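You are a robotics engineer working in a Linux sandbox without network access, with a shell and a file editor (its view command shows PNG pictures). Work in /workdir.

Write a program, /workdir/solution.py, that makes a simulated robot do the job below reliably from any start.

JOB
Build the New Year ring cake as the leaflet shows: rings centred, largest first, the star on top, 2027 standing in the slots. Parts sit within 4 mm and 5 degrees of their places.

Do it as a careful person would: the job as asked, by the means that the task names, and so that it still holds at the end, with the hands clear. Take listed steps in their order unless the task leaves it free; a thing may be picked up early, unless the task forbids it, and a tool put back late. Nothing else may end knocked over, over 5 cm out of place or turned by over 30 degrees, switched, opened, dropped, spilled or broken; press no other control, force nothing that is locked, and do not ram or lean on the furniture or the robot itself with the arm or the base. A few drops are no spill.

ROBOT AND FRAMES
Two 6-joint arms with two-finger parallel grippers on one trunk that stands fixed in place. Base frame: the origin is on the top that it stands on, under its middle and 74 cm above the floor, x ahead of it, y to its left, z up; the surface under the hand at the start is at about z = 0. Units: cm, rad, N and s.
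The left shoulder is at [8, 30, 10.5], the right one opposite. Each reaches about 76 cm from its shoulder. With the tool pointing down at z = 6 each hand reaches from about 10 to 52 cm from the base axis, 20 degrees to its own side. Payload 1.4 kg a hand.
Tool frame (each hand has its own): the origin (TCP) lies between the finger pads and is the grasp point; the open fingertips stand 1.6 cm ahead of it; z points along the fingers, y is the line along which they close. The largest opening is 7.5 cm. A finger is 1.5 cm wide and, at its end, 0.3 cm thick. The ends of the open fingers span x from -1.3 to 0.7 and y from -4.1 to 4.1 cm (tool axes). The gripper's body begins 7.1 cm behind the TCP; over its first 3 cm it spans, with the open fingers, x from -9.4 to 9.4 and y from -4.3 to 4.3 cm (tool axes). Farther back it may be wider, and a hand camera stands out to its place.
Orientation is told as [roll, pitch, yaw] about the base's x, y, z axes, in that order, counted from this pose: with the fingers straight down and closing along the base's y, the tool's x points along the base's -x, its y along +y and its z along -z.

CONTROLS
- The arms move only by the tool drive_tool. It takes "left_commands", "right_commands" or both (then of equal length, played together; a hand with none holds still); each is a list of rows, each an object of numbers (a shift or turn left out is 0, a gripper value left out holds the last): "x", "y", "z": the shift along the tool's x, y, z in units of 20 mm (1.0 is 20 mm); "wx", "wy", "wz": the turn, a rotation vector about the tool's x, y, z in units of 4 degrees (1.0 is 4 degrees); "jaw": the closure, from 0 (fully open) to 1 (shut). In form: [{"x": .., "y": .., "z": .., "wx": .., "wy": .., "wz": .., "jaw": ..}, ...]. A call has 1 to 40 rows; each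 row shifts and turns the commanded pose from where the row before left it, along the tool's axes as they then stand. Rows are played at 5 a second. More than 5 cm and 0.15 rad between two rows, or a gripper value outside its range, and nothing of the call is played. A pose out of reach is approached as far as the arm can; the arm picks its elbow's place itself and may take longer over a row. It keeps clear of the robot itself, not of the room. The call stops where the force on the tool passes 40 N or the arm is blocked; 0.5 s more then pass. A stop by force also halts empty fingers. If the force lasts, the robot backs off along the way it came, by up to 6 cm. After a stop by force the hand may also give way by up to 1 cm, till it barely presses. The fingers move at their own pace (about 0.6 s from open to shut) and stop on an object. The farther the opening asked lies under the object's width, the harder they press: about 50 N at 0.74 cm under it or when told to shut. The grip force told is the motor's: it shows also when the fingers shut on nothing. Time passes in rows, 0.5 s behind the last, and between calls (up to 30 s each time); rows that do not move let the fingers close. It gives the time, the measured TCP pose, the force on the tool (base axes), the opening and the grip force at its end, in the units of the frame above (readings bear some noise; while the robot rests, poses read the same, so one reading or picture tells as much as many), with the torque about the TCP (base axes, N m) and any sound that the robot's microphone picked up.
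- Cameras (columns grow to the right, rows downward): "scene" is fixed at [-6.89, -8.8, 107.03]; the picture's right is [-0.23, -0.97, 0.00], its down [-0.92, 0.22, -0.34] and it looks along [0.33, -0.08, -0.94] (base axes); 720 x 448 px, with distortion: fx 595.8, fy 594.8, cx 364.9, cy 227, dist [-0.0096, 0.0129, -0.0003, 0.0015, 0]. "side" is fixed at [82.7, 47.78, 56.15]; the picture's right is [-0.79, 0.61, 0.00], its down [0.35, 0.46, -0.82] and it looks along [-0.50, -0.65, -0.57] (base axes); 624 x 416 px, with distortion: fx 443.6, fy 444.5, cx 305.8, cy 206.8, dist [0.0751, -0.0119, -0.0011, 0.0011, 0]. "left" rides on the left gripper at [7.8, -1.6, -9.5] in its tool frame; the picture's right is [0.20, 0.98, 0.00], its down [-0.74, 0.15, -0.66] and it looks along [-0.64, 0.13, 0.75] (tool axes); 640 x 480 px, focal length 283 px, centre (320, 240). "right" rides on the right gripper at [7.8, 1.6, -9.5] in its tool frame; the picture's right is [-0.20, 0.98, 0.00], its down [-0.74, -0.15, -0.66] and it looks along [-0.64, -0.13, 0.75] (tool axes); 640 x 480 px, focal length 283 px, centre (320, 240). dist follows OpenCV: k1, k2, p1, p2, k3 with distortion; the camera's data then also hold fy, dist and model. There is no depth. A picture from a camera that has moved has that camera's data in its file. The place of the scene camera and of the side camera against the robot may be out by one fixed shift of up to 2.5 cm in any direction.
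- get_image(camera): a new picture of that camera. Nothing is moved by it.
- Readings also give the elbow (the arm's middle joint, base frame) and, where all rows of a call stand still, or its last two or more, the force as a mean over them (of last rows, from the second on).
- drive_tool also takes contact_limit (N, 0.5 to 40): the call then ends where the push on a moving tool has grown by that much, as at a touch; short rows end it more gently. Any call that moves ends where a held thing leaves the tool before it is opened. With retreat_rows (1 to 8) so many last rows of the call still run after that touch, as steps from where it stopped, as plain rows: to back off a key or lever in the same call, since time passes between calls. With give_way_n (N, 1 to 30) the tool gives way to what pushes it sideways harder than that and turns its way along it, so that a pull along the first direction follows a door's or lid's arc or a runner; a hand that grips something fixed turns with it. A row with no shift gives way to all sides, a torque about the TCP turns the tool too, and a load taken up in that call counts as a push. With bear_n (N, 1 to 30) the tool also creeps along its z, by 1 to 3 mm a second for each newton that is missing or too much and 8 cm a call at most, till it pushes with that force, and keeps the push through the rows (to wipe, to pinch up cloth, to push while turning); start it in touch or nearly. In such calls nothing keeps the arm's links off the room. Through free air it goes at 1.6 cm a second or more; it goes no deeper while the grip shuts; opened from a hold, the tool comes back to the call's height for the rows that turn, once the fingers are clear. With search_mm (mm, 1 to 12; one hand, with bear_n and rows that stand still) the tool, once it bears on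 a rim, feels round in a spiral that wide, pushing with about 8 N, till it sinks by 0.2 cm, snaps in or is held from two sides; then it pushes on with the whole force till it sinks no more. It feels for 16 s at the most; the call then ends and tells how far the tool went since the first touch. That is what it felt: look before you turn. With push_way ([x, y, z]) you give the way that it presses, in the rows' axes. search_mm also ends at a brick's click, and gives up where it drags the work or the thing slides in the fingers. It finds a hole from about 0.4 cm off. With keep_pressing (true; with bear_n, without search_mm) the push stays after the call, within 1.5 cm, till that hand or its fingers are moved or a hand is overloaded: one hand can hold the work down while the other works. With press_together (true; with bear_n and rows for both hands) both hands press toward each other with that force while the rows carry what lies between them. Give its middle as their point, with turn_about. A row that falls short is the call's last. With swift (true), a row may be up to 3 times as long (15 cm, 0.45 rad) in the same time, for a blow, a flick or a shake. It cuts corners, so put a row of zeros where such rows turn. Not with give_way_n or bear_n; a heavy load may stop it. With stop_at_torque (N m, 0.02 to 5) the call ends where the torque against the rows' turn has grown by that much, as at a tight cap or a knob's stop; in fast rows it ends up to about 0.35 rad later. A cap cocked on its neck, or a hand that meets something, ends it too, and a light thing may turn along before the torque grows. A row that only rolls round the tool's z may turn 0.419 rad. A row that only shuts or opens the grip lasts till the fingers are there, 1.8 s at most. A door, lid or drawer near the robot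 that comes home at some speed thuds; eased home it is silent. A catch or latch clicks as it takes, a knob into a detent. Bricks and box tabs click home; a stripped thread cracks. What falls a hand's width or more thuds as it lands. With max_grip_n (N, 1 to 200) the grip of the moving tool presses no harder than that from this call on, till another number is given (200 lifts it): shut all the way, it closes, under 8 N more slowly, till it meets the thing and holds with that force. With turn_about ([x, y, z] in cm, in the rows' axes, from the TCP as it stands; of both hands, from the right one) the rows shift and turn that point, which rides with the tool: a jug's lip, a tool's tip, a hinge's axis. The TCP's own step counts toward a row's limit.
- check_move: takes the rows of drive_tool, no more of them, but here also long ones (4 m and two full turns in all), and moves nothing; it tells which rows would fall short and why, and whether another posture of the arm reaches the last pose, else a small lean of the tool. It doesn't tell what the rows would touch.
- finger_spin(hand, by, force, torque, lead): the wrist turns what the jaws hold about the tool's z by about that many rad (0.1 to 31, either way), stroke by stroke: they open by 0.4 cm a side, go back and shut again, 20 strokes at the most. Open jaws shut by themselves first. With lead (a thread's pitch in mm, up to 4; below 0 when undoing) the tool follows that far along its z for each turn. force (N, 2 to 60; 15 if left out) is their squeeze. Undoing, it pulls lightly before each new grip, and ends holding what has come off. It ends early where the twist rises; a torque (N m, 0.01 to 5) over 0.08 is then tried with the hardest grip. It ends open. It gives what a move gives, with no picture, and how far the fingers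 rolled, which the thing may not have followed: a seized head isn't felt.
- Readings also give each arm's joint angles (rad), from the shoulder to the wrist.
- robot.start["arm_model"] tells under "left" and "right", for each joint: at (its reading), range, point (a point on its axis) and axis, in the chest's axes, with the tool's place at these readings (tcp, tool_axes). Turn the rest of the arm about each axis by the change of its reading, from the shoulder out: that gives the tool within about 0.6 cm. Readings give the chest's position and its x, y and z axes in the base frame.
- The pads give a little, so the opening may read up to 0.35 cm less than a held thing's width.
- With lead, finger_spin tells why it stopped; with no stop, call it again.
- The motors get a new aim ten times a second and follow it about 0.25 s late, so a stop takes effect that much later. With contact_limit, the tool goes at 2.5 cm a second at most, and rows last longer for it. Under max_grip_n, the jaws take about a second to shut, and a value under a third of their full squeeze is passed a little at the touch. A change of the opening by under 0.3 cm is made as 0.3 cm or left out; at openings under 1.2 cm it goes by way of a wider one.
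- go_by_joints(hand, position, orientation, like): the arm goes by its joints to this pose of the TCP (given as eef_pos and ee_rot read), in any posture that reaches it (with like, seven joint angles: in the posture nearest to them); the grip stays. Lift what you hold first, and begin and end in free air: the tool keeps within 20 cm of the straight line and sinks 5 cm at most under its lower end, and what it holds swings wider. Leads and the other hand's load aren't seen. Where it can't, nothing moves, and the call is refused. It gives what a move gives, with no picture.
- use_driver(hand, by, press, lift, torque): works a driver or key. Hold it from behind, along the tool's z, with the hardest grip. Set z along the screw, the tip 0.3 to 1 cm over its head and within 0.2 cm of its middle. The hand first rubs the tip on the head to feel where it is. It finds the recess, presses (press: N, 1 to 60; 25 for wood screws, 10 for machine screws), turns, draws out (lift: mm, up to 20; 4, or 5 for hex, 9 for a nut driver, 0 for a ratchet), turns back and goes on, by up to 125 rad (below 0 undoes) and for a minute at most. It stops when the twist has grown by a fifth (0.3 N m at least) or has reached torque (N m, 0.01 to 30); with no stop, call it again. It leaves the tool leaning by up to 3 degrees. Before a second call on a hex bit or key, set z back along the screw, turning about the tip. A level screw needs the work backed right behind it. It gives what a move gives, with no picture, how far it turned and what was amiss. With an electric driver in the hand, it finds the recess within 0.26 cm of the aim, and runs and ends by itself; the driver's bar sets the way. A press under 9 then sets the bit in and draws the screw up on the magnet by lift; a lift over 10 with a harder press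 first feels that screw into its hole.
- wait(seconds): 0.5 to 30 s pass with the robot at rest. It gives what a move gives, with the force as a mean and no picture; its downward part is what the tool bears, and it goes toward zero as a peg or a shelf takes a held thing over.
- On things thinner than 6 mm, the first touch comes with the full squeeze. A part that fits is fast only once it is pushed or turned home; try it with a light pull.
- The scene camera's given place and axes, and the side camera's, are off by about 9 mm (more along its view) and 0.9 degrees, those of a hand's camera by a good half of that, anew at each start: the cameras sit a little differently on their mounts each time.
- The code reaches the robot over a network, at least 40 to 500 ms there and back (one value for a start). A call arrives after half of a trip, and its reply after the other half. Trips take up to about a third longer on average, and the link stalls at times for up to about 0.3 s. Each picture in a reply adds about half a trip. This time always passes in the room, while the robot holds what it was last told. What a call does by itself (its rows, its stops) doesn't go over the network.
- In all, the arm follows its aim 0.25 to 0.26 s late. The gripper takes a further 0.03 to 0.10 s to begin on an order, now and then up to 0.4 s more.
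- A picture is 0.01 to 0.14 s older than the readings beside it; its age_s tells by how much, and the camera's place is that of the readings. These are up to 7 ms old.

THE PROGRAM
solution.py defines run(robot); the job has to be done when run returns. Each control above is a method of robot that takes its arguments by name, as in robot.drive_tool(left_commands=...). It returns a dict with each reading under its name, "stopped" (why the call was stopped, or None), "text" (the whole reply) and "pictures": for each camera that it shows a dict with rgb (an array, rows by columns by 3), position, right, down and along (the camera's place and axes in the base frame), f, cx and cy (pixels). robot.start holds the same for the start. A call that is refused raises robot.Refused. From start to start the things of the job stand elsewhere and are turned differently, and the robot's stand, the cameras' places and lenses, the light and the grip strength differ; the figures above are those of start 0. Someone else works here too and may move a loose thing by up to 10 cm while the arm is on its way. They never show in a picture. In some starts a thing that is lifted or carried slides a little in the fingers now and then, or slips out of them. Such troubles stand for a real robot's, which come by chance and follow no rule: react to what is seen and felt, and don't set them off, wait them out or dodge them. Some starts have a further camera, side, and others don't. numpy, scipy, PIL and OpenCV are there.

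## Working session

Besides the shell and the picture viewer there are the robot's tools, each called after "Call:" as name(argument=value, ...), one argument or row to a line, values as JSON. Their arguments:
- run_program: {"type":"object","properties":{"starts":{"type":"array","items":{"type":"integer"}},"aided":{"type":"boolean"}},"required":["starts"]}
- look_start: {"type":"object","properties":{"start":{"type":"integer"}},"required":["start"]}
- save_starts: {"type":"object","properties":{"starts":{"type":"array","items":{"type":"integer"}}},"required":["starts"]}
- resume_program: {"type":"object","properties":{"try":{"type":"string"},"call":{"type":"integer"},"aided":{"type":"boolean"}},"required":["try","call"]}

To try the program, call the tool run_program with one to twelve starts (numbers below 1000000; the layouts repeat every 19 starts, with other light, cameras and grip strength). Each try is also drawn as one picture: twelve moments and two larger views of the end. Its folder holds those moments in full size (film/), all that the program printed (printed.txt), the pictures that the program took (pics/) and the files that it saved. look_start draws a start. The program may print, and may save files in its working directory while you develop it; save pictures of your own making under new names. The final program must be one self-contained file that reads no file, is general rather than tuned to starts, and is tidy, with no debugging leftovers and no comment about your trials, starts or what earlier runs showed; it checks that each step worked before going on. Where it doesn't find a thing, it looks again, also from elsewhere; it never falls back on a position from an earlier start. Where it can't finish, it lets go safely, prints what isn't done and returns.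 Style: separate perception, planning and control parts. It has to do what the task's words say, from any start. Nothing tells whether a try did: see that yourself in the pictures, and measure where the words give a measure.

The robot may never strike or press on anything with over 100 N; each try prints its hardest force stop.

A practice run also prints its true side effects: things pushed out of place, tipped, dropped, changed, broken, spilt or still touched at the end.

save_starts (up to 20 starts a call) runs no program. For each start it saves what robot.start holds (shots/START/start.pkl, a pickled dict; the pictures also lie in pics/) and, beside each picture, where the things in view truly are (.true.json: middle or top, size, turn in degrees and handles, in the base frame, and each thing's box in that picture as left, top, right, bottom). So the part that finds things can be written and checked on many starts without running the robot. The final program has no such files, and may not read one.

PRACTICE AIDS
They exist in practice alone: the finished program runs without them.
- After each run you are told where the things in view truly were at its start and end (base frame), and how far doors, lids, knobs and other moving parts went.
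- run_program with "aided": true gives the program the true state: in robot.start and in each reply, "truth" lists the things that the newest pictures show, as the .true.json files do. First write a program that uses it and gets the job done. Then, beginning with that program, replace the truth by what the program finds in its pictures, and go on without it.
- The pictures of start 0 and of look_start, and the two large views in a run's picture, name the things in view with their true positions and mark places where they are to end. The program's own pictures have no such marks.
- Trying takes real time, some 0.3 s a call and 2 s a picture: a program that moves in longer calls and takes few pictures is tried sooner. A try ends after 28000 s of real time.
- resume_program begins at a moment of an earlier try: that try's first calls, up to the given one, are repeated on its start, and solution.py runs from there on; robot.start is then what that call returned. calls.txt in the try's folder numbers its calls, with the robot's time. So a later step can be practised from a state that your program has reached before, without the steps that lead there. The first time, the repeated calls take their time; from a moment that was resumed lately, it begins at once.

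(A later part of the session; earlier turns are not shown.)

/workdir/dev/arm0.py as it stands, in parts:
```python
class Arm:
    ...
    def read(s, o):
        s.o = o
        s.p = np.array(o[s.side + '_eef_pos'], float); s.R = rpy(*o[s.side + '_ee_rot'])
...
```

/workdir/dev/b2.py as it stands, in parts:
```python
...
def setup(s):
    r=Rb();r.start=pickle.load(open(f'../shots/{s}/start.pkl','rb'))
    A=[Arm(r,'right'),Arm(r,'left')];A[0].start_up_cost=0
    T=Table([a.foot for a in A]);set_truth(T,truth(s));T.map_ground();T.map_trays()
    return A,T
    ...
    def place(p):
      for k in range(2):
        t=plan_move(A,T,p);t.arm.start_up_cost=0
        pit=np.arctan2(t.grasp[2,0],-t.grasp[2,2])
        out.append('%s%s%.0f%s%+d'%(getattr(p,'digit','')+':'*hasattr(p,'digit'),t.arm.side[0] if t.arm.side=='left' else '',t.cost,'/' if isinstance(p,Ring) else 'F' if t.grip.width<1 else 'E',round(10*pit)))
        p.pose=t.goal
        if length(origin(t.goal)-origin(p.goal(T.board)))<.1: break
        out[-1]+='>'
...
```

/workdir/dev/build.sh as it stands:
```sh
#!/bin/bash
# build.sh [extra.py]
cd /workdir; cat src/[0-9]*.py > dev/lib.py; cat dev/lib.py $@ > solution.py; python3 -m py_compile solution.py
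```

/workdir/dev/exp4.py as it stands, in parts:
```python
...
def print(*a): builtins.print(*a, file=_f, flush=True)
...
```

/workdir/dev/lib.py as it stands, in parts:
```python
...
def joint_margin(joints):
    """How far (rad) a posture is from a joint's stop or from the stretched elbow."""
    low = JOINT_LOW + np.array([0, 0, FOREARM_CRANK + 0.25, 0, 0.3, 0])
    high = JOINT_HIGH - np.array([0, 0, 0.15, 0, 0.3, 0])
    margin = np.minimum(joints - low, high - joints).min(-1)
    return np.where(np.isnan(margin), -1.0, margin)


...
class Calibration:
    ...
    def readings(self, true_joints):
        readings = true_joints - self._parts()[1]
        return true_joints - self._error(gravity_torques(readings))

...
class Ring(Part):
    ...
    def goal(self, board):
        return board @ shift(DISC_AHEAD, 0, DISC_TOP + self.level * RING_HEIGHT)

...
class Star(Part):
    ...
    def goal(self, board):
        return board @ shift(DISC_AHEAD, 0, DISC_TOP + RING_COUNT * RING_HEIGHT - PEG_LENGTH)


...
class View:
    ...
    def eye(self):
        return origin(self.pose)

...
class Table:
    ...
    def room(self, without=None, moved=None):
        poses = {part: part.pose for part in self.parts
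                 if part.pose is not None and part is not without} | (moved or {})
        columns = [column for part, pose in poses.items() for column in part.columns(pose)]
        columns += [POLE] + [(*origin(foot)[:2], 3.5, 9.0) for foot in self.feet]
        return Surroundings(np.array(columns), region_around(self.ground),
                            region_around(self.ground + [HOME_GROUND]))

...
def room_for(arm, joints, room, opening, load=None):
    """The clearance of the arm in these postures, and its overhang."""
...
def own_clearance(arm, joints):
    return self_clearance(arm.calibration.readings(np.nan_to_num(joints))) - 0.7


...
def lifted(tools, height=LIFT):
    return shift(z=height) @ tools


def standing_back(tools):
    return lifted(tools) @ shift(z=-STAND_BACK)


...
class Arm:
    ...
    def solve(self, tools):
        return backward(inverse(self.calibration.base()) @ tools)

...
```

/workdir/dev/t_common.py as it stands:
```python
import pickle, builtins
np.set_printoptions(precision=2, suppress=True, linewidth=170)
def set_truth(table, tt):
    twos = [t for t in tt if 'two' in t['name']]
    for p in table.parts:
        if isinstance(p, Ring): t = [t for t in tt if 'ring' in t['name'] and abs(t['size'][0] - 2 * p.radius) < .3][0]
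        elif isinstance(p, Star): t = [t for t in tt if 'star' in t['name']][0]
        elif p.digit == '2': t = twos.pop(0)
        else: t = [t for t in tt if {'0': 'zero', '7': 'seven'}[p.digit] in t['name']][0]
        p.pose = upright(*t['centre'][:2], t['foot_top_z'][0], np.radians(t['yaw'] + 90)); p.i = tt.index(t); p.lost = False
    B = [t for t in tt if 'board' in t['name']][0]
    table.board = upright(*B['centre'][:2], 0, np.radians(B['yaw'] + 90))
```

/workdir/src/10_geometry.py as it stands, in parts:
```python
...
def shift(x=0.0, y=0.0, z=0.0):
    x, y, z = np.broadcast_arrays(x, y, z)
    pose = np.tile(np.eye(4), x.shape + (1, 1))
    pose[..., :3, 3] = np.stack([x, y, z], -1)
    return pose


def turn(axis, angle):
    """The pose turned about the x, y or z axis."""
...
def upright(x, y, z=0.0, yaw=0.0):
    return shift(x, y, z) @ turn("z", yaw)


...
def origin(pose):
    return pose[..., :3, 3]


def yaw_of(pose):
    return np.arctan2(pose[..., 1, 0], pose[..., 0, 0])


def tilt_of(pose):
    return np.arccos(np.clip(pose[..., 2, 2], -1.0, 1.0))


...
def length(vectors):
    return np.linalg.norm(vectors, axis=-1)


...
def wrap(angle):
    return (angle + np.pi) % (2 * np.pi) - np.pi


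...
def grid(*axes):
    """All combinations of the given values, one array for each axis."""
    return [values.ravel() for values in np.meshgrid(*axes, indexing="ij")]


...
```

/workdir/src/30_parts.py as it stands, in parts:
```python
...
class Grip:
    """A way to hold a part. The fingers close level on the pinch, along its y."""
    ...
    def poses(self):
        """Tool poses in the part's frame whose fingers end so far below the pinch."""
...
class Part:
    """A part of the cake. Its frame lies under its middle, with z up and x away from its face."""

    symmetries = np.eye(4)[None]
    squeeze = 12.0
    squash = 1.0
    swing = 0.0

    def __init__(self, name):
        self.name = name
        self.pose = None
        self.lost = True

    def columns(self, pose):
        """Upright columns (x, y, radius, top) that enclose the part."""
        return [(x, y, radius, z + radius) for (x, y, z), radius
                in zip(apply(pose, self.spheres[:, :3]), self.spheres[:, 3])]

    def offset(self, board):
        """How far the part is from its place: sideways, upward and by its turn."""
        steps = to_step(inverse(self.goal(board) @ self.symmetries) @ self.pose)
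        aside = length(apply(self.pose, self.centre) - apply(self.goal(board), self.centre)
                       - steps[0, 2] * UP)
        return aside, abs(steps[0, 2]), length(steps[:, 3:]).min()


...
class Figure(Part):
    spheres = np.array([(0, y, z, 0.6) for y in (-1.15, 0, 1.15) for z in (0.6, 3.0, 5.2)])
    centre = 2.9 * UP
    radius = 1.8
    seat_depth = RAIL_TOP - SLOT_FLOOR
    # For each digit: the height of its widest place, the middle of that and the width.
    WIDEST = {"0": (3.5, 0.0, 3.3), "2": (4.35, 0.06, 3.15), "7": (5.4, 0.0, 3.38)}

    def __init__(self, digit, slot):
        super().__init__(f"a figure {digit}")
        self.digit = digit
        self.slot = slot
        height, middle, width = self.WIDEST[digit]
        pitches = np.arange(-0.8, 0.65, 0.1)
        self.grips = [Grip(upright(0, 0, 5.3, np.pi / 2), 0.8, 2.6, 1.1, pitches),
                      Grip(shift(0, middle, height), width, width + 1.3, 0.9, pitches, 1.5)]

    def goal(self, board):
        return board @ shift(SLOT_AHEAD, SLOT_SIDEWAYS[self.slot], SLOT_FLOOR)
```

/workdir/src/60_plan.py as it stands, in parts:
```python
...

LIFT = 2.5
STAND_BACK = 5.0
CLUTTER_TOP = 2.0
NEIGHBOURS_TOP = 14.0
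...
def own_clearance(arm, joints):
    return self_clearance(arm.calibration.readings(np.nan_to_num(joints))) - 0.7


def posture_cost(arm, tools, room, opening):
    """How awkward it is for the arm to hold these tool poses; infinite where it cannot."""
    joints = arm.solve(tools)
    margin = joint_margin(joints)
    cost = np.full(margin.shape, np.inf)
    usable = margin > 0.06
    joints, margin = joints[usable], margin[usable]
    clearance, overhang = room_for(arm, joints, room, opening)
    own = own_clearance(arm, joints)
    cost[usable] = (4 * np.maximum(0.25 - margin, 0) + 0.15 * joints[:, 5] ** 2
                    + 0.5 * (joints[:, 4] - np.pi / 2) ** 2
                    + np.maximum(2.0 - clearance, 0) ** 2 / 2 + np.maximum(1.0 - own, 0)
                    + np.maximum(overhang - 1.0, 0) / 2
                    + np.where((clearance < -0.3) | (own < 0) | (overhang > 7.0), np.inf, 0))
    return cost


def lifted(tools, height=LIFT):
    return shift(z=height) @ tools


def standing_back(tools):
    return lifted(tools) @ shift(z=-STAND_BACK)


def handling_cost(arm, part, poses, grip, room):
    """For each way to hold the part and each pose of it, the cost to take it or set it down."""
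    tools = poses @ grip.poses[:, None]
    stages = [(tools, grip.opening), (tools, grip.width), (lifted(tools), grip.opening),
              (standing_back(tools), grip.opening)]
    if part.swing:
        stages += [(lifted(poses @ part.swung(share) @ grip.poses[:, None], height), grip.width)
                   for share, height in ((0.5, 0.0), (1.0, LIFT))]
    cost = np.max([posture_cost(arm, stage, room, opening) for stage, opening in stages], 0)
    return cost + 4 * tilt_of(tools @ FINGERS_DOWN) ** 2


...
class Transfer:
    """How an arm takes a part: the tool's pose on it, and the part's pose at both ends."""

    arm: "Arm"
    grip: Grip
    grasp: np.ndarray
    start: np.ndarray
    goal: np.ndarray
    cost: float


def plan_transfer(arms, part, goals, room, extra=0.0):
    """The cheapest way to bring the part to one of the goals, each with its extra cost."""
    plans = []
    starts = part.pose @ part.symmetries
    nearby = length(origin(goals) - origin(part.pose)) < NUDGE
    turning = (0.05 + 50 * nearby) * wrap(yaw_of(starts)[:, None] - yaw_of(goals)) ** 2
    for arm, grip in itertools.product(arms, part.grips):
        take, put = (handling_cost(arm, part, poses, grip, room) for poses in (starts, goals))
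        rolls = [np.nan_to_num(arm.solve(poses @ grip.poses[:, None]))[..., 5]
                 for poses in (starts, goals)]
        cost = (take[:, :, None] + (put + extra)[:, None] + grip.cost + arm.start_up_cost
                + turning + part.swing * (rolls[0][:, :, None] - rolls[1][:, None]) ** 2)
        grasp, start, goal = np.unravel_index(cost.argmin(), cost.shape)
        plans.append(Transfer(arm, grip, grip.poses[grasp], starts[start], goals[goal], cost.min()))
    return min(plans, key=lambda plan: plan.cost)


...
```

```bash
cd /workdir/dev && cat > b18.py <<'E'
from b2 import *
for s in map(int,sys.argv[2:]):
  A,T=setup(s);a=A[0]
  for p in T.parts[:11]: p.pose=p.goal(T.board)
  p=T.parts[int(sys.argv[1])];room=T.room(p)
  d=origin(p.pose)-origin(a.foot);print(s,'r %.1f bearing %.0f yaw %.0f'%(length(d[:2]),np.degrees(np.arctan2(d[1],d[0])),np.degrees(yaw_of(p.pose))))
  for grip in p.grips:
    R=[]
    for g in grip.poses:
      pit=np.arctan2(g[2,0],-g[2,2]); yaw=np.arctan2(-g[0,1],g[1,1])
      row='  yaw %4.1f pit %4.1f '%(yaw,pit);q=[]
      for P in (p.pose,p.goal(T.board)):
        J=a.solve(np.array([P@g,lifted(P@g),standing_back(P@g)]));m=joint_margin(J);c,o=room_for(a,J,room,grip.opening);w=own_clearance(a,J)
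        row+=' || m%s c%s s%s'%(m.round(2),c.round(1),w.round(1));q.append(min(m[:2].min()*10,c[:2].min()+.3,w[:2].min()))
      R.append((min(q),q[0],row))
    print(max(R)[2]);print(max(R,key=lambda r:r[1])[2])
E
python3 b18.py 12 0 1 13 6 10 14
```

```text
0 r 15.0 bearing 0 yaw 3
  yaw -1.6 pit  0.6  || m[ 0.31  0.19 -0.01] c[3.  4.2 9. ] s[1.4 1.7 4.1] || m[0.51 0.51 0.31] c[3.3 4.3 6.2] s[11.2 11.  11. ]
  yaw -1.6 pit  0.6  || m[ 0.31  0.19 -0.01] c[3.  4.2 9. ] s[1.4 1.7 4.1] || m[0.51 0.51 0.31] c[3.3 4.3 6.2] s[11.2 11.  11. ]
  yaw -0.0 pit  0.1  || m[0.43 0.32 0.12] c[1.  1.9 6.5] s[-0.   1.3  2.8] || m[0.39 0.3  0.1 ] c[-0.9 -0.2  0.1] s[9.9 9.5 8.7]
  yaw -0.0 pit  0.4  || m[ 0.27  0.17 -0.02] c[1.  1.7 6. ] s[2.2 2.3 3.4] || m[ 0.12  0.03 -0.18] c[-3.2 -3.1 -2.6] s[8.6 7.8 5.8]
1 r 13.1 bearing 2 yaw -3
  yaw  1.6 pit  0.5  || m[ 0.28  0.17 -0.03] c[0.7 3.  6.3] s[-0.3  0.2  3.1] || m[ 0.17  0.08 -0.13] c[4.4 5.4 7.7] s[11.6 11.2  9.6]
  yaw  1.6 pit  0.5  || m[ 0.28  0.17 -0.03] c[0.7 3.  6.3] s[-0.3  0.2  3.1] || m[ 0.17  0.08 -0.13] c[4.4 5.4 7.7] s[11.6 11.2  9.6]
  yaw -0.0 pit  0.1  || m[0.41 0.3  0.1 ] c[1.  1.9 6.5] s[-1.3 -0.1  1.7] || m[0.4 0.3 0.1] c[-0.9 -0.2  0.1] s[10.3  9.9  9.2]
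  yaw -0.0 pit  0.5  || m[ 0.23  0.13 -0.06] c[0.9 1.7 5.9] s[1.1 1.2 2.6] || m[ 0.06 -0.03 -0.25] c[-3.9 -3.9 -3.4] s[8.2 7.4 5.1]
13 r 12.4 bearing 1 yaw -2
  yaw  1.6 pit  0.5  || m[ 0.27  0.16 -0.04] c[0.7 3.1 6.3] s[-1.1 -0.5  2.5] || m[ 0.2   0.1  -0.11] c[4.4 5.4 7.7] s[12.7 12.3 10.7]
  yaw  1.6 pit  0.5  || m[ 0.27  0.16 -0.04] c[0.7 3.1 6.3] s[-1.1 -0.5  2.5] || m[ 0.2   0.1  -0.11] c[4.4 5.4 7.7] s[12.7 12.3 10.7]
  yaw -0.0 pit  0.2  || m[0.36 0.25 0.06] c[1.  1.8 6.3] s[-0.7 -0.   1.8] || m[ 0.3  0.2 -0. ] c[-1.8 -0.9 -0.9] s[9.9 9.4 8.1]
  yaw -0.0 pit  0.6  || m[ 0.2   0.09 -0.09] c[0.8 1.7 5.6] s[0.8 0.9 2.4] || m[-0.05 -0.14 -0.38] c[-4.2 -4.2 -3.7] s[7.  6.1 2.7]
6 r 13.2 bearing -26 yaw -7
  yaw -1.6 pit  0.5  || m[ 0.26  0.15 -0.05] c[3.4 4.5 9.3] s[0.6 1.  4.3] || m[0.49 0.38 0.15] c[3.4 4.7 6. ] s[6.2 6.2 7.2]
  yaw -1.6 pit  0.5  || m[ 0.26  0.15 -0.05] c[3.4 4.5 9.3] s[0.6 1.  4.3] || m[0.49 0.38 0.15] c[3.4 4.7 6. ] s[6.2 6.2 7.2]
  yaw -0.0 pit  0.1  || m[0.41 0.3  0.1 ] c[1.  1.9 6.5] s[-1.2 -0.   1.7] || m[0.43 0.33 0.13] c[-0.9 -0.2  0.1] s[5.2 5.7 6. ]
  yaw -0.0 pit  0.6  || m[ 0.2   0.1  -0.09] c[0.8 1.7 5.6] s[1.  1.1 2.4] || m[ 0.07 -0.02 -0.22] c[-4.2 -4.2 -3.7] s[5.4 4.9 4.2]
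10 r 11.6 bearing -23 yaw -7
  yaw -1.6 pit  0.5  || m[ 0.24  0.13 -0.06] c[3.4 4.5 8.3] s[-1.1 -0.6  2.9] || m[0.51 0.42 0.18] c[3.7 4.7 6. ] s[5.6 5.4 6.2]
  yaw -1.6 pit  0.5  || m[ 0.24  0.13 -0.06] c[3.4 4.5 8.3] s[-1.1 -0.6  2.9] || m[0.51 0.42 0.18] c[3.7 4.7 6. ] s[5.6 5.4 6.2]
  yaw -0.0 pit  0.2  || m[0.36 0.25 0.05] c[1.  1.8 6.4] s[-1.5 -0.8  1.2] || m[0.36 0.26 0.06] c[-1.8 -0.9 -0.9] s[6.2 6.1 6.2]
  yaw -0.0 pit  0.6  || m[ 0.21  0.1  -0.08] c[0.8 1.7 5.6] s[-0.   0.1  1.8] || m[ 0.08 -0.01 -0.21] c[-4.2 -4.2 -3.7] s[5.6 5.1 4.4]
14 r 10.5 bearing -30 yaw 2
  yaw -1.6 pit  0.5  || m[ 0.21  0.1  -0.08] c[3.4 4.5 8. ] s[-1.1 -0.6  2.6] || m[0.49 0.37 0.14] c[3.7 4.7 6. ] s[5.3 5.3 6.4]
  yaw -1.6 pit  0.5  || m[ 0.21  0.1  -0.08] c[3.4 4.5 8. ] s[-1.1 -0.6  2.6] || m[0.49 0.37 0.14] c[3.7 4.7 6. ] s[5.3 5.3 6.4]
  yaw -0.0 pit  0.2  || m[0.35 0.23 0.04] c[1.  1.8 6.3] s[-1.4 -0.6  1.2] || m[0.36 0.26 0.06] c[-1.8 -0.9 -0.9] s[5.3 5.3 5.6]
  yaw -0.0 pit  0.6  || m[ 0.23  0.12 -0.07] c[0.8 1.7 4.9] s[-0.7 -0.4  1.3] || m[ 0.09 -0.   -0.2 ] c[-4.2 -4.2 -3.7] s[5.1 4.6 4.2]
```

```bash
cd /workdir && cat > dev/ed.py <<'E'
def edit(path, *pairs):
    path='/workdir/'+path
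    s=open(path).read()
    for a,b in pairs:
        assert s.count(a)>=1, (path,a)
        s=s.replace(a,b)
    open(path,'w').write(s)
def cut(path,a,b,new):
    path='/workdir/'+path
    s=open(path).read();i=s.index(a);j=s.index(b,i) if b else len(s)
    open(path,'w').write(s[:i]+new+s[j:])
E
cd dev; python3 - <<'E'
from ed import *
edit('src/30_parts.py',
('''    symmetries = np.eye(4)[None]
    squeeze = 12.0
''','''    symmetries = np.eye(4)[None]
    play = np.eye(4)[None]
    lift = 2.5
    squeeze = 12.0
'''),
('''    radius = 1.8
''','''    radius = 1.8
    play = turn("y", np.array([0.0, -0.06, 0.06, -0.12, 0.12]))
    lift = 1.7
'''),
('Grip(upright(0, 0, 5.3, np.pi / 2), 0.8, 2.6, 1.1, pitches)','Grip(upright(0, 0, 5.35, np.pi / 2), 0.8, 2.6, 0.95, pitches)'),
('''    """A part of the cake. Its frame lies under its middle, with z up and x away from its face."""
''','''    """A part of the cake. Its frame lies under its middle, with z up and x away from its face.

    play lists the ways in which the closing fingers may tip it where it stands.
    """
'''))
edit('src/60_plan.py',
('LIFT = 2.5\nSTAND_BACK = 5.0\n',''),
('np.nan_to_num(joints))) - 0.7','np.nan_to_num(joints))) - 0.4'),
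('''    margin = joint_margin(joints)
    cost = np.full(margin.shape, np.inf)
    usable = margin > 0.06
''','''    margin = joint_margin(arm.calibration.readings(joints))
    cost = np.full(margin.shape, np.inf)
    usable = margin > 0.02
'''),
('def lifted(tools, height=LIFT):','def lifted(tools, height):'),
('''def standing_back(tools):
    return lifted(tools) @ shift(z=-STAND_BACK)
''','''def standing_back(arm, tool, room, opening):
    """A pose behind a lifted tool pose, for a wider view, as far as the arm has room."""
    back, up = grid(np.arange(0.0, 5.1, 1.0), (0.0, 1.0, 2.0))
    tools = shift(z=up) @ tool @ shift(z=-back)
    return tools[(posture_cost(arm, tools, room, opening) - 0.5 * back + 0.1 * up).argmin()]
'''),
('''    stages = [(tools, grip.opening), (tools, grip.width), (lifted(tools), grip.opening),
              (standing_back(tools), grip.opening)]
''','''    stages = [(tools, grip.opening), (tools, grip.width), (lifted(tools, part.lift), grip.opening)]
'''),
('((0.5, 0.0), (1.0, LIFT))','((0.5, 0.0), (1.0, part.lift))'),
('''    """How an arm takes a part: the tool's pose on it, and the part's pose at both ends."""''','''    """How an arm moves a part: as if turned by stance, with the tool at grasp, to the goal."""'''),
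('    start: np.ndarray\n    goal','    stance: np.ndarray\n    goal'),
('''    starts = part.pose @ part.symmetries
''','''    stances = (part.symmetries[:, None] @ part.play).reshape(-1, 4, 4)
    starts = part.pose @ stances
'''),
('''    turning = (0.05 + 50 * nearby) * wrap(yaw_of(starts)[:, None] - yaw_of(goals)) ** 2
''','''    turning = ((0.05 + 50 * nearby) * wrap(yaw_of(starts)[:, None] - yaw_of(goals)) ** 2
               + 12 * tilt_of(stances)[:, None])
'''),
('plans.append(Transfer(arm, grip, grip.poses[grasp], starts[start], goals[goal], cost.min()))','plans.append(Transfer(arm, grip, grip.poses[grasp], stances[start], goals[goal],\n                              cost.min()))'))
edit('dev/b2.py',("        p.pose=t.goal","        out[-1]+='~'*round(tilt_of(t.stance)/.06);p.pose=t.goal"))
E
./build.sh; python3 b2.py 2>&1 | cut -c1-4,8-
```

```text
 0 13/-3 2/-2 3/-4 2/-1 2/-1 l16/-1> 3/-5 1/-2 2/-2 2/-3 2/-3 2E-4 7:0F+0 2:0F+0 0:0F+0 2:0F+0
 1 12/-3 3/-3 2/-2 2/-1 2/-1 4/-6 1/-2 1/-2 2/-3 2/-3 10E+0> 2E-4 7:0F+0 2:0F+0 0:2F+1~ 2:0F+0
 2  l5/+1 3/-3 l2/-2 2/-3 2/-3 l2/-2 l2/-2 2/-4 l2/-3 3/-4 l7F+5 2:l0F+0 0:l0F-1 2:l0F+0 7:l0F-1
 3  3/-3 2/-3 3/-4 2/-1 2/-2 l16/-1> 3/-5 1/-2 2/-2 2/-3 2/-3 2E-4 7:0F+0 2:0F+0 0:1F+0 2:0F+0
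 4  3/-3 4/-5 3/-4 2/-1 2/-2 l16/-1> 3/-5 1/-2 2/-4 2/-3 2/-3 2E-4 7:0F+0 2:0F+0 0:1F+2 2:0F+0
 5  3/-3 2/-2 3/-3 2/-1 2/-2 l16/-1> 3/-5 1/-2 2/-2 2/-3 2/-3 2E-4 7:0F+0 2:0F+0 0:0F+0 2:0F+0
 6  2/-1 4/-5 2/-1 2/-1 2/-1 3/-5 1/-1 2/-4 1/-2 2/-2 2E-3 0:1F+2 7:0F+0 2:0F+0 2:2F+1~
 7  3/-3 4/-5 3/-3 2/-1 2/-2 l16/-1> 3/-5 1/-2 2/-4 2/-3 2/-3 2E-4 7:0F+0 2:0F+0 0:1F+0 2:0F+0
 8  2/-2 2/-2 2/-3 2/-1 2/-2 5/-6 1/-2 2/-2 2/-3 2/-3 3E-4 7:0F+0 2:0F+0 0:1F+1 2:0F+0
 9  3/-3 3/-4 3/-3 2/-1 2/-2 l16/-1> 3/-5 1/-2 2/-3 2/-3 2/-3 2E-4 7:0F+0 2:0F+0 0:1F+1 2:0F+0
10  2/-1 3/-4 2/-1 2/-1 2/-1 3/-5 1/-1 2/-3 1/-2 2/-2 2E-3 0:3F+2~~ 7:0F+0 2:0F+0 2:4F+3~~
11  l4/-2 3/-4 l2/-2 3/-4 4/-4 l2/-3 l2/-2 2/-4 l2/-3 3/-5 l4F+4 2:l0F+0 2:0F-1 0:1F-2 7:l0F-1
12  3/-3 3/-4 3/-4 2/-1 2/-1 l16/-1> 3/-5 1/-2 2/-3 2/-3 2/-3 2E-4 7:0F+0 2:0F+0 0:1F+1 2:0F+0
13  3/-3 4/-5 3/-4 2/-1 2/-2 l16/-1> 3/-5 1/-2 2/-4 2/-3 2/-3 2E-4 7:0F+0 2:0F+0 0:3F+1~~ 2:0F+0
14  2/-1 3/-4 2/-2 2/-1 2/-1 3/-5 1/-1 1/-2 1/-2 2/-2 2E-3 0:4F+4~~ 7:0F+0 2:3F+1~~ 2:l6F-7
15  2/-1 2/-2 2/-1 2/-1 2/-1 3/-5 1/-1 1/-2 1/-2 2/-2 2E-3 7:0F+0 2:1F+2 0:3F+1~~ 2:l6F-7
16  3/-3 3/-3 3/-3 2/-1 2/-2 l16/-1> 3/-5 1/-2 2/-2 2/-3 2/-3 2E-4 7:0F+0 2:0F+0 0:0F+0 2:0F+0
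17 12/-2 3/-3 2/-2 2/-1 2/-1 4/-6 1/-2 2/-2 2/-3 2/-3 10E+1> 2E-4 7:0F+0 2:0F+0 0:0F+0 2:0F+0
18  3/-3 4/-5 3/-3 2/-2 2/-2 l16/-2> 3/-5 1/-2 2/-4 2/-3 2/-3 2E-4 7:0F+0 2:1F+0 0:1F+1 2:0F+0
```

```bash
cd /workdir && wc -l src/* && cat dev/build.sh && cat src/10_geometry.py src/20_arm_model.py src/30_parts.py
```

```text
  122 src/10_geometry.py
  163 src/20_arm_model.py
  157 src/30_parts.py
  240 src/40_view.py
   77 src/42_board.py
   86 src/44_ring.py
  129 src/46_solid.py
   98 src/48_parts_seen.py
  287 src/60_plan.py
  131 src/70_arm.py
 1490 total
#!/bin/bash
# build.sh [extra.py]
cd /workdir; cat src/[0-9]*.py > dev/lib.py; cat dev/lib.py $@ > solution.py; python3 -m py_compile solution.py
"""Builds the New Year ring cake: ten rings, largest first, the star, then 2027.

Lengths are in cm and angles in rad. A pose is a 4 x 4 matrix; most functions also take
stacks of poses. The file has five parts: geometry, models, perception, planning, control.
"""
import itertools
from dataclasses import dataclass, field
from functools import cache, cached_property

import cv2
import numpy as np
from scipy.optimize import least_squares
from scipy.spatial import ConvexHull
from scipy.spatial.transform import Rotation

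# ======================================================================================
# Geometry
# ======================================================================================

UP = np.array([0.0, 0.0, 1.0])
FINGERS_DOWN = np.diag([-1.0, 1.0, -1.0, 1.0])


def shift(x=0.0, y=0.0, z=0.0):
    x, y, z = np.broadcast_arrays(x, y, z)
    pose = np.tile(np.eye(4), x.shape + (1, 1))
    pose[..., :3, 3] = np.stack([x, y, z], -1)
    return pose


def turn(axis, angle):
    """The pose turned about the x, y or z axis."""
    i, j = {"x": (1, 2), "y": (2, 0), "z": (0, 1)}[axis]
    pose = np.tile(np.eye(4), np.shape(angle) + (1, 1))
    pose[..., i, i] = pose[..., j, j] = np.cos(angle)
    pose[..., j, i] = np.sin(angle)
    pose[..., i, j] = -np.sin(angle)
    return pose


def upright(x, y, z=0.0, yaw=0.0):
    return shift(x, y, z) @ turn("z", yaw)


def from_step(step):
    """The pose for six numbers: a shift and a rotation vector."""
    step = np.array(step, float)
    pose = shift(step[..., 0], step[..., 1], step[..., 2])
    turned = Rotation.from_rotvec(step[..., 3:].reshape(-1, 3)).as_matrix()
    pose[..., :3, :3] = turned.reshape(step.shape[:-1] + (3, 3))
    return pose


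def to_step(pose):
    vector = Rotation.from_matrix(pose[..., :3, :3].reshape(-1, 3, 3)).as_rotvec()
    return np.concatenate([pose[..., :3, 3], vector.reshape(pose.shape[:-2] + (3,))], -1)


def inverse(pose):
    result = np.zeros_like(pose)
    result[..., :3, :3] = np.swapaxes(pose[..., :3, :3], -1, -2)
    result[..., :3, 3:] = -result[..., :3, :3] @ pose[..., :3, 3:]
    result[..., 3, 3] = 1.0
    return result


def apply(pose, points):
    """One point or a list of points, taken from the pose's frame to the outer one."""
    points = np.asarray(points, float)
    if points.ndim == 1:
        return pose[..., :3, :3] @ points + pose[..., :3, 3]
    return points @ np.swapaxes(pose[..., :3, :3], -1, -2) + pose[..., None, :3, 3]


def origin(pose):
    return pose[..., :3, 3]


def yaw_of(pose):
    return np.arctan2(pose[..., 1, 0], pose[..., 0, 0])


def tilt_of(pose):
    return np.arccos(np.clip(pose[..., 2, 2], -1.0, 1.0))


def levelled(pose, z):
    return upright(pose[0, 3], pose[1, 3], z, yaw_of(pose))


def length(vectors):
    return np.linalg.norm(vectors, axis=-1)


def unit(vectors):
    return vectors / (length(vectors)[..., None] + 1e-12)


def wrap(angle):
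    return (angle + np.pi) % (2 * np.pi) - np.pi


def circle(count):
    angle = np.linspace(0, 2 * np.pi, count, endpoint=False)
    return np.stack([np.cos(angle), np.sin(angle), 0 * angle], -1)


def grid(*axes):
    """All combinations of the given values, one array for each axis."""
    return [values.ravel() for values in np.meshgrid(*axes, indexing="ij")]


def span(half, step):
    count = int(np.ceil(half / step - 1e-9))
    return np.arange(-count, count + 1) * step


def between(start, goal, shares):
    """Poses on the straight way from start to goal."""
    return start @ from_step(np.outer(shares, to_step(inverse(start) @ goal)))


# ======================================================================================
# Models: the arm and its hand
# ======================================================================================

SHOULDER = (2.0, 10.5)
UPPER_ARM = 26.4
FOREARM = np.hypot(6.0, 24.5)
FOREARM_CRANK = np.arctan2(6.0, 24.5)
WRIST_LINK = 7.4
WRIST_TO_TOOL = turn("x", -np.pi / 2) @ shift(4.4, 0.0, 16.63)
JOINT_LOW = np.array([-2.58, -1.536, 0.035, -1.536, 0.035, -2.059])
JOINT_HIGH = np.array([2.58, 2.059, 3.054, 1.536, 3.107, 2.059])
FULL_OPENING = 7.5

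# Corners of one finger in the tool frame; y counts from its pad.
FINGER = {
    "tip": (0.45, 0.07, 1.74), "nail": (0.60, 0.30, 1.66), "knee": (0.68, 0.75, -1.18),
    "shoulder": (0.68, 2.66, -5.70), "heel": (-0.65, -0.03, 1.37), "back": (-5.02, 0.22, -3.65),
    "root": (0.68, 0.0, -5.70), "far root": (-8.6, 0.0, -5.70), "far shoulder": (-8.6, 2.0, -5.70),
}


def nominal_mount(side):
    """The pose of a hand's camera in its tool frame."""
    sign = 1.0 if side == "right" else -1.0
    mount = shift(7.8, 1.6 * sign, -9.45)
    mount[:3, :3] = Rotation.from_matrix([[-0.2028 * sign, -0.7382, -0.6433],
                                          [0.9792, -0.1530 * sign, -0.1332 * sign],
                                          [0.0, -0.6570, 0.7539]]).as_matrix()
    return mount


def link_frames(joints):
    """The frames of the six joints and of the tool, from the arm's foot."""
    q = np.moveaxis(np.asarray(joints, float), -1, 0)
    steps = [turn("z", q[0]),
             shift(SHOULDER[0], 0, SHOULDER[1]) @ turn("y", q[1]),
             shift(z=UPPER_ARM) @ turn("y", q[2] - FOREARM_CRANK),
             shift(z=FOREARM) @ turn("y", q[3] + FOREARM_CRANK),
             shift(z=WRIST_LINK) @ turn("x", q[4]),
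             turn("y", q[5]),
             WRIST_TO_TOOL]
    return list(itertools.accumulate(steps, np.matmul))


def forward(joints):
    return link_frames(joints)[-1]


def backward(tool):
    """The joint angles for a tool pose (elbow up); NaN where it is out of reach."""
    wrist = tool @ inverse(WRIST_TO_TOOL)
    x, y, z = np.moveaxis(origin(wrist), -1, 0)
    azimuth = np.arctan2(y, x)
    axes = turn("z", -azimuth) @ wrist
    pitch = np.arctan2(axes[..., 0, 1], axes[..., 2, 1]) % (2 * np.pi)
    swing = np.arccos(np.clip(axes[..., 1, 1], -1, 1))
    roll = np.arctan2(axes[..., 1, 0], -axes[..., 1, 2])
    out = np.hypot(x, y) - SHOULDER[0] - WRIST_LINK * np.sin(pitch)
    up = z - SHOULDER[1] - WRIST_LINK * np.cos(pitch)
    cosine = (out ** 2 + up ** 2 - UPPER_ARM ** 2 - FOREARM ** 2) / (2 * UPPER_ARM * FOREARM)
    bend = np.arccos(np.where(np.abs(cosine) < 1, cosine, np.nan))
    lift = np.arctan2(out, up) - np.arctan2(FOREARM * np.sin(bend),
                                            UPPER_ARM + FOREARM * np.cos(bend))
    elbow = bend + FOREARM_CRANK
    return np.stack([azimuth, lift, elbow, pitch - lift - elbow, swing, roll], -1)


def joint_margin(joints):
    """How far (rad) a posture is from a joint's stop or from the stretched elbow."""
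    low = JOINT_LOW + np.array([0, 0, FOREARM_CRANK + 0.25, 0, 0.3, 0])
    high = JOINT_HIGH - np.array([0, 0, 0.15, 0, 0.3, 0])
    margin = np.minimum(joints - low, high - joints).min(-1)
    return np.where(np.isnan(margin), -1.0, margin)


def self_clearance(joints):
    """How far the hand is from where the robot would stop it for the arm's own shoulder."""
    frames = link_frames(joints)
    spheres = np.array([(x, y, -5.5, 1.7) for x in (-7.8, -4.3, -0.9) for y in (-3.4, 0.0, 3.4)]
                       + [(8.4, y, -10.1, 0.7) for y in (-1.7, 1.7)]
                       + [(3.5, 0, -10.5, 1.7), (-1.3, 0, -12.0, 4.0), (-4.4, 0, -17.0, 4.5)])
    centres = apply(inverse(frames[1]) @ frames[6], spheres[:, :3])
    upper_arm = np.hypot(length(centres[..., :2]), np.minimum(centres[..., 2], 0)) - 4.2
    return (np.minimum(length(centres) - 6.4, upper_arm) - spheres[:, 3]).min(-1)


def gravity_torques(joints):
    """The torque (N m) that the arm's own weight puts on each joint."""
    frames = link_frames(joints)
    places = [origin(frame) for frame in frames]
    weights = [(1, 13.7, (places[1] + places[2]) / 2), (2, 9.8, (places[2] + places[3]) / 2),
               (3, 3.9, places[4]), (5, 7.8, apply(frames[6], (-3.0, 0.0, -11.0)))]
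    torques = np.zeros(np.shape(joints))
    for joint, axis in enumerate((2, 1, 1, 1, 0, 1)):
        moment = sum(np.cross(centre - places[joint], -UP) * weight / 100
                     for link, weight, centre in weights if link >= joint)
        torques[..., joint] = (moment * frames[joint][..., :3, axis]).sum(-1)
    return torques


class Calibration:
    """Maps an arm's joint readings to where its tool and camera truly are.

    The unknowns are the foot's place, joint offsets, sag and play under gravity, and the
    camera's mount. They are fitted to camera poses that were measured on the cake board.
    """

    SPREAD = np.r_[[2.0] * 2, [0.05] * 6, [0.004] * 6, [0.006] * 6, [0.03] * 3, [0.003] * 3]

    def __init__(self, foot, mount):
        self.foot = foot
        self.seen_mount = mount
        self.values = np.zeros(len(self.SPREAD))
        self.sightings = []

    def _parts(self, values=None):
        values = self.values if values is None else values
        return np.split(values, [2, 8, 14, 20])

    def _error(self, torques, values=None):
        _, offset, sag, play, _ = self._parts(values)
        return offset + sag * torques + play * np.tanh(torques / 0.05)

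    def base(self, values=None):
        return self.foot @ shift(*self._parts(values)[0])

    def mount(self, values=None):
        return self.seen_mount @ from_step(self._parts(values)[4])

    def true_joints(self, readings):
        return readings + self._error(gravity_torques(readings))

    def readings(self, true_joints):
        readings = true_joints - self._parts()[1]
        return true_joints - self._error(gravity_torques(readings))

    def tool(self, readings):
        return self.base() @ forward(self.true_joints(readings))

    def camera(self, readings):
        return self.tool(readings) @ self.mount()

    def learn(self, readings, camera, landmark, covariance):
        """Adds a measured camera pose; the covariance is that of the landmark's pose."""
        covariance = covariance + np.diag([0.03] * 3 + [0.001] * 3) ** 2
        weight = np.linalg.cholesky(np.linalg.inv(covariance)).T
        self.sightings.append((readings, gravity_torques(readings), camera, landmark, weight))
        self.fit()

    def fit(self):
        readings, torques, cameras, landmarks, weights = map(np.array, zip(*self.sightings))
        measured = inverse(landmarks) @ cameras

        def misfit(values):
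            tools = self.base(values) @ forward(readings + self._error(torques, values))
            steps = to_step(measured @ inverse(tools @ self.mount(values)) @ landmarks)
            return np.r_[(weights @ steps[..., None]).ravel(), values / self.SPREAD]

        self.values = least_squares(misfit, self.values, x_scale=self.SPREAD, loss="soft_l1",
                                    f_scale=2.0, max_nfev=15).x


# ======================================================================================
# Models: the cake
# ======================================================================================

BOARD_HALF = (12.5, 11.0)
BOARD_TOP = 1.0
DISC_RADIUS = 8.7
DISC_AHEAD = 2.5
DISC_TOP = 1.2
SLOT_AHEAD = -10.25
SLOT_SIDEWAYS = (7.52, 2.51, -2.51, -7.52)
SLOT_FLOOR = 1.2
RAIL_TOP = 1.9
TRAY_TOP = 0.4
RACK_FLOOR = 0.8
RING_COUNT = 10
RING_WALL = 1.5
RING_HEIGHT = 1.4
LEVEL_LEVER = 3.8
PEG_LENGTH = 1.0
YEAR = "2027"


@dataclass
class Grip:
    """A way to hold a part. The fingers close level on the pinch, along its y."""

    pinch: np.ndarray
    width: float
    opening: float
    below: float
    pitches: np.ndarray
    cost: float = 0.0

    @cached_property
    def poses(self):
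        """Tool poses in the part's frame whose fingers end so far below the pinch."""
        corners = np.array([FINGER[name] for name in ("knee", "nail", "tip", "heel", "back")])
        poses = []
        for leaning in turn("y", self.pitches) @ FINGERS_DOWN:
            x, _, z = apply(leaning, corners).T
            lowest = z.argmin()
            edges = [np.interp(z[lowest] + self.below, z[side], x[side])
                     for side in (np.s_[lowest::-1], np.s_[lowest:])]
            poses.append(shift(-np.mean(edges), 0, -z[lowest] - self.below) @ leaning)
        return np.concatenate([self.pinch @ turn("z", yaw) @ poses for yaw in (0.0, np.pi)])


class Part:
    """A part of the cake. Its frame lies under its middle, with z up and x away from its face.

    play lists the ways in which the closing fingers may tip it where it stands.
    """

    symmetries = np.eye(4)[None]
    play = np.eye(4)[None]
    lift = 2.5
    squeeze = 12.0
    squash = 1.0
    swing = 0.0

    def __init__(self, name):
        self.name = name
        self.pose = None
        self.lost = True

    def columns(self, pose):
        """Upright columns (x, y, radius, top) that enclose the part."""
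        return [(x, y, radius, z + radius) for (x, y, z), radius
                in zip(apply(pose, self.spheres[:, :3]), self.spheres[:, 3])]

    def offset(self, board):
        """How far the part is from its place: sideways, upward and by its turn."""
        steps = to_step(inverse(self.goal(board) @ self.symmetries) @ self.pose)
        aside = length(apply(self.pose, self.centre) - apply(self.goal(board), self.centre)
                       - steps[0, 2] * UP)
        return aside, abs(steps[0, 2]), length(steps[:, 3:]).min()


class Ring(Part):
    """A soft ring. It bears so little squeeze that a large one, held by its wall, would sag
    out of the fingers; so that is swung up about its far side and carried hanging."""

    symmetries = turn("z", np.linspace(-np.pi, np.pi, 24, endpoint=False))
    centre = RING_HEIGHT / 2 * UP
    squash = 0.88

    def __init__(self, level):
        self.level = level
        self.radius = 8.0 - 0.6 * level
        super().__init__(f"the {2 * self.radius:.1f} cm ring")
        self.middle = self.radius - RING_WALL / 2
        self.waves = 26 - 2 * level
        by_wall = 2 * self.radius > FULL_OPENING - 1.0
        self.lever = self.middle if by_wall else 0.0
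        self.squeeze = float(np.clip(2.2 * self.lever, 8.0, 10.0)) if by_wall else 3.0
        self.swing = min(np.arccos(LEVEL_LEVER ** 2 / max(self.lever, LEVEL_LEVER) ** 2), 1.15)
        self.spheres = np.c_[circle(12) * self.middle + self.centre, np.full(12, 0.8)]
        width, opening = (RING_WALL, 3.0) if by_wall else (2 * self.radius, FULL_OPENING)
        self.grips = [Grip(shift(0, -self.lever, 0.6), width, opening, 0.45,
                           np.arange(-0.7, 0.25, 0.1))]

    def goal(self, board):
        return board @ shift(DISC_AHEAD, 0, DISC_TOP + self.level * RING_HEIGHT)

    def far_side(self, squash):
        return (self.middle + self.lever) * squash - self.lever

    def swung(self, shares, squash=squash):
        pivot = shift(0, self.far_side(squash) + 0.4, 0.15)
        return pivot @ turn("x", -self.swing * np.asarray(shares)) @ inverse(pivot)

    def columns(self, pose):
        x, y, z = origin(pose)
        return [(x, y, self.radius, z + RING_HEIGHT + self.radius * np.sin(tilt_of(pose)))]

    def offset(self, board):
        return *super().offset(board)[:2], tilt_of(self.pose)


class Star(Part):
    symmetries = turn("z", np.array([0.0, np.pi]))
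    spheres = np.array([(0, 0, 0.9, 0.9), (0, 0, 1.7, 1.5), (0, 0, 4.6, 2.3)])
    centre = 3.4 * UP
    radius = 2.3
    seat_depth = PEG_LENGTH
    grips = [Grip(shift(z=5.3), 4.3, 6.4, 1.0, np.arange(-1.0, 0.65, 0.1)),
             Grip(upright(0, 0, 4.7, np.pi / 2), 0.7, 3.0, 1.1, np.arange(-0.8, 0.65, 0.1), 1.0)]

    def __init__(self):
        super().__init__("the star")

    def goal(self, board):
        return board @ shift(DISC_AHEAD, 0, DISC_TOP + RING_COUNT * RING_HEIGHT - PEG_LENGTH)


class Figure(Part):
    spheres = np.array([(0, y, z, 0.6) for y in (-1.15, 0, 1.15) for z in (0.6, 3.0, 5.2)])
    centre = 2.9 * UP
    radius = 1.8
    play = turn("y", np.array([0.0, -0.06, 0.06, -0.12, 0.12]))
    lift = 1.7
    seat_depth = RAIL_TOP - SLOT_FLOOR
    # For each digit: the height of its widest place, the middle of that and the width.
    WIDEST = {"0": (3.5, 0.0, 3.3), "2": (4.35, 0.06, 3.15), "7": (5.4, 0.0, 3.38)}

    def __init__(self, digit, slot):
        super().__init__(f"a figure {digit}")
        self.digit = digit
        self.slot = slot
        height, middle, width = self.WIDEST[digit]
        pitches = np.arange(-0.8, 0.65, 0.1)
        self.grips = [Grip(upright(0, 0, 5.35, np.pi / 2), 0.8, 2.6, 0.95, pitches),
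                      Grip(shift(0, middle, height), width, width + 1.3, 0.9, pitches, 1.5)]

    def goal(self, board):
        return board @ shift(SLOT_AHEAD, SLOT_SIDEWAYS[self.slot], SLOT_FLOOR)
```

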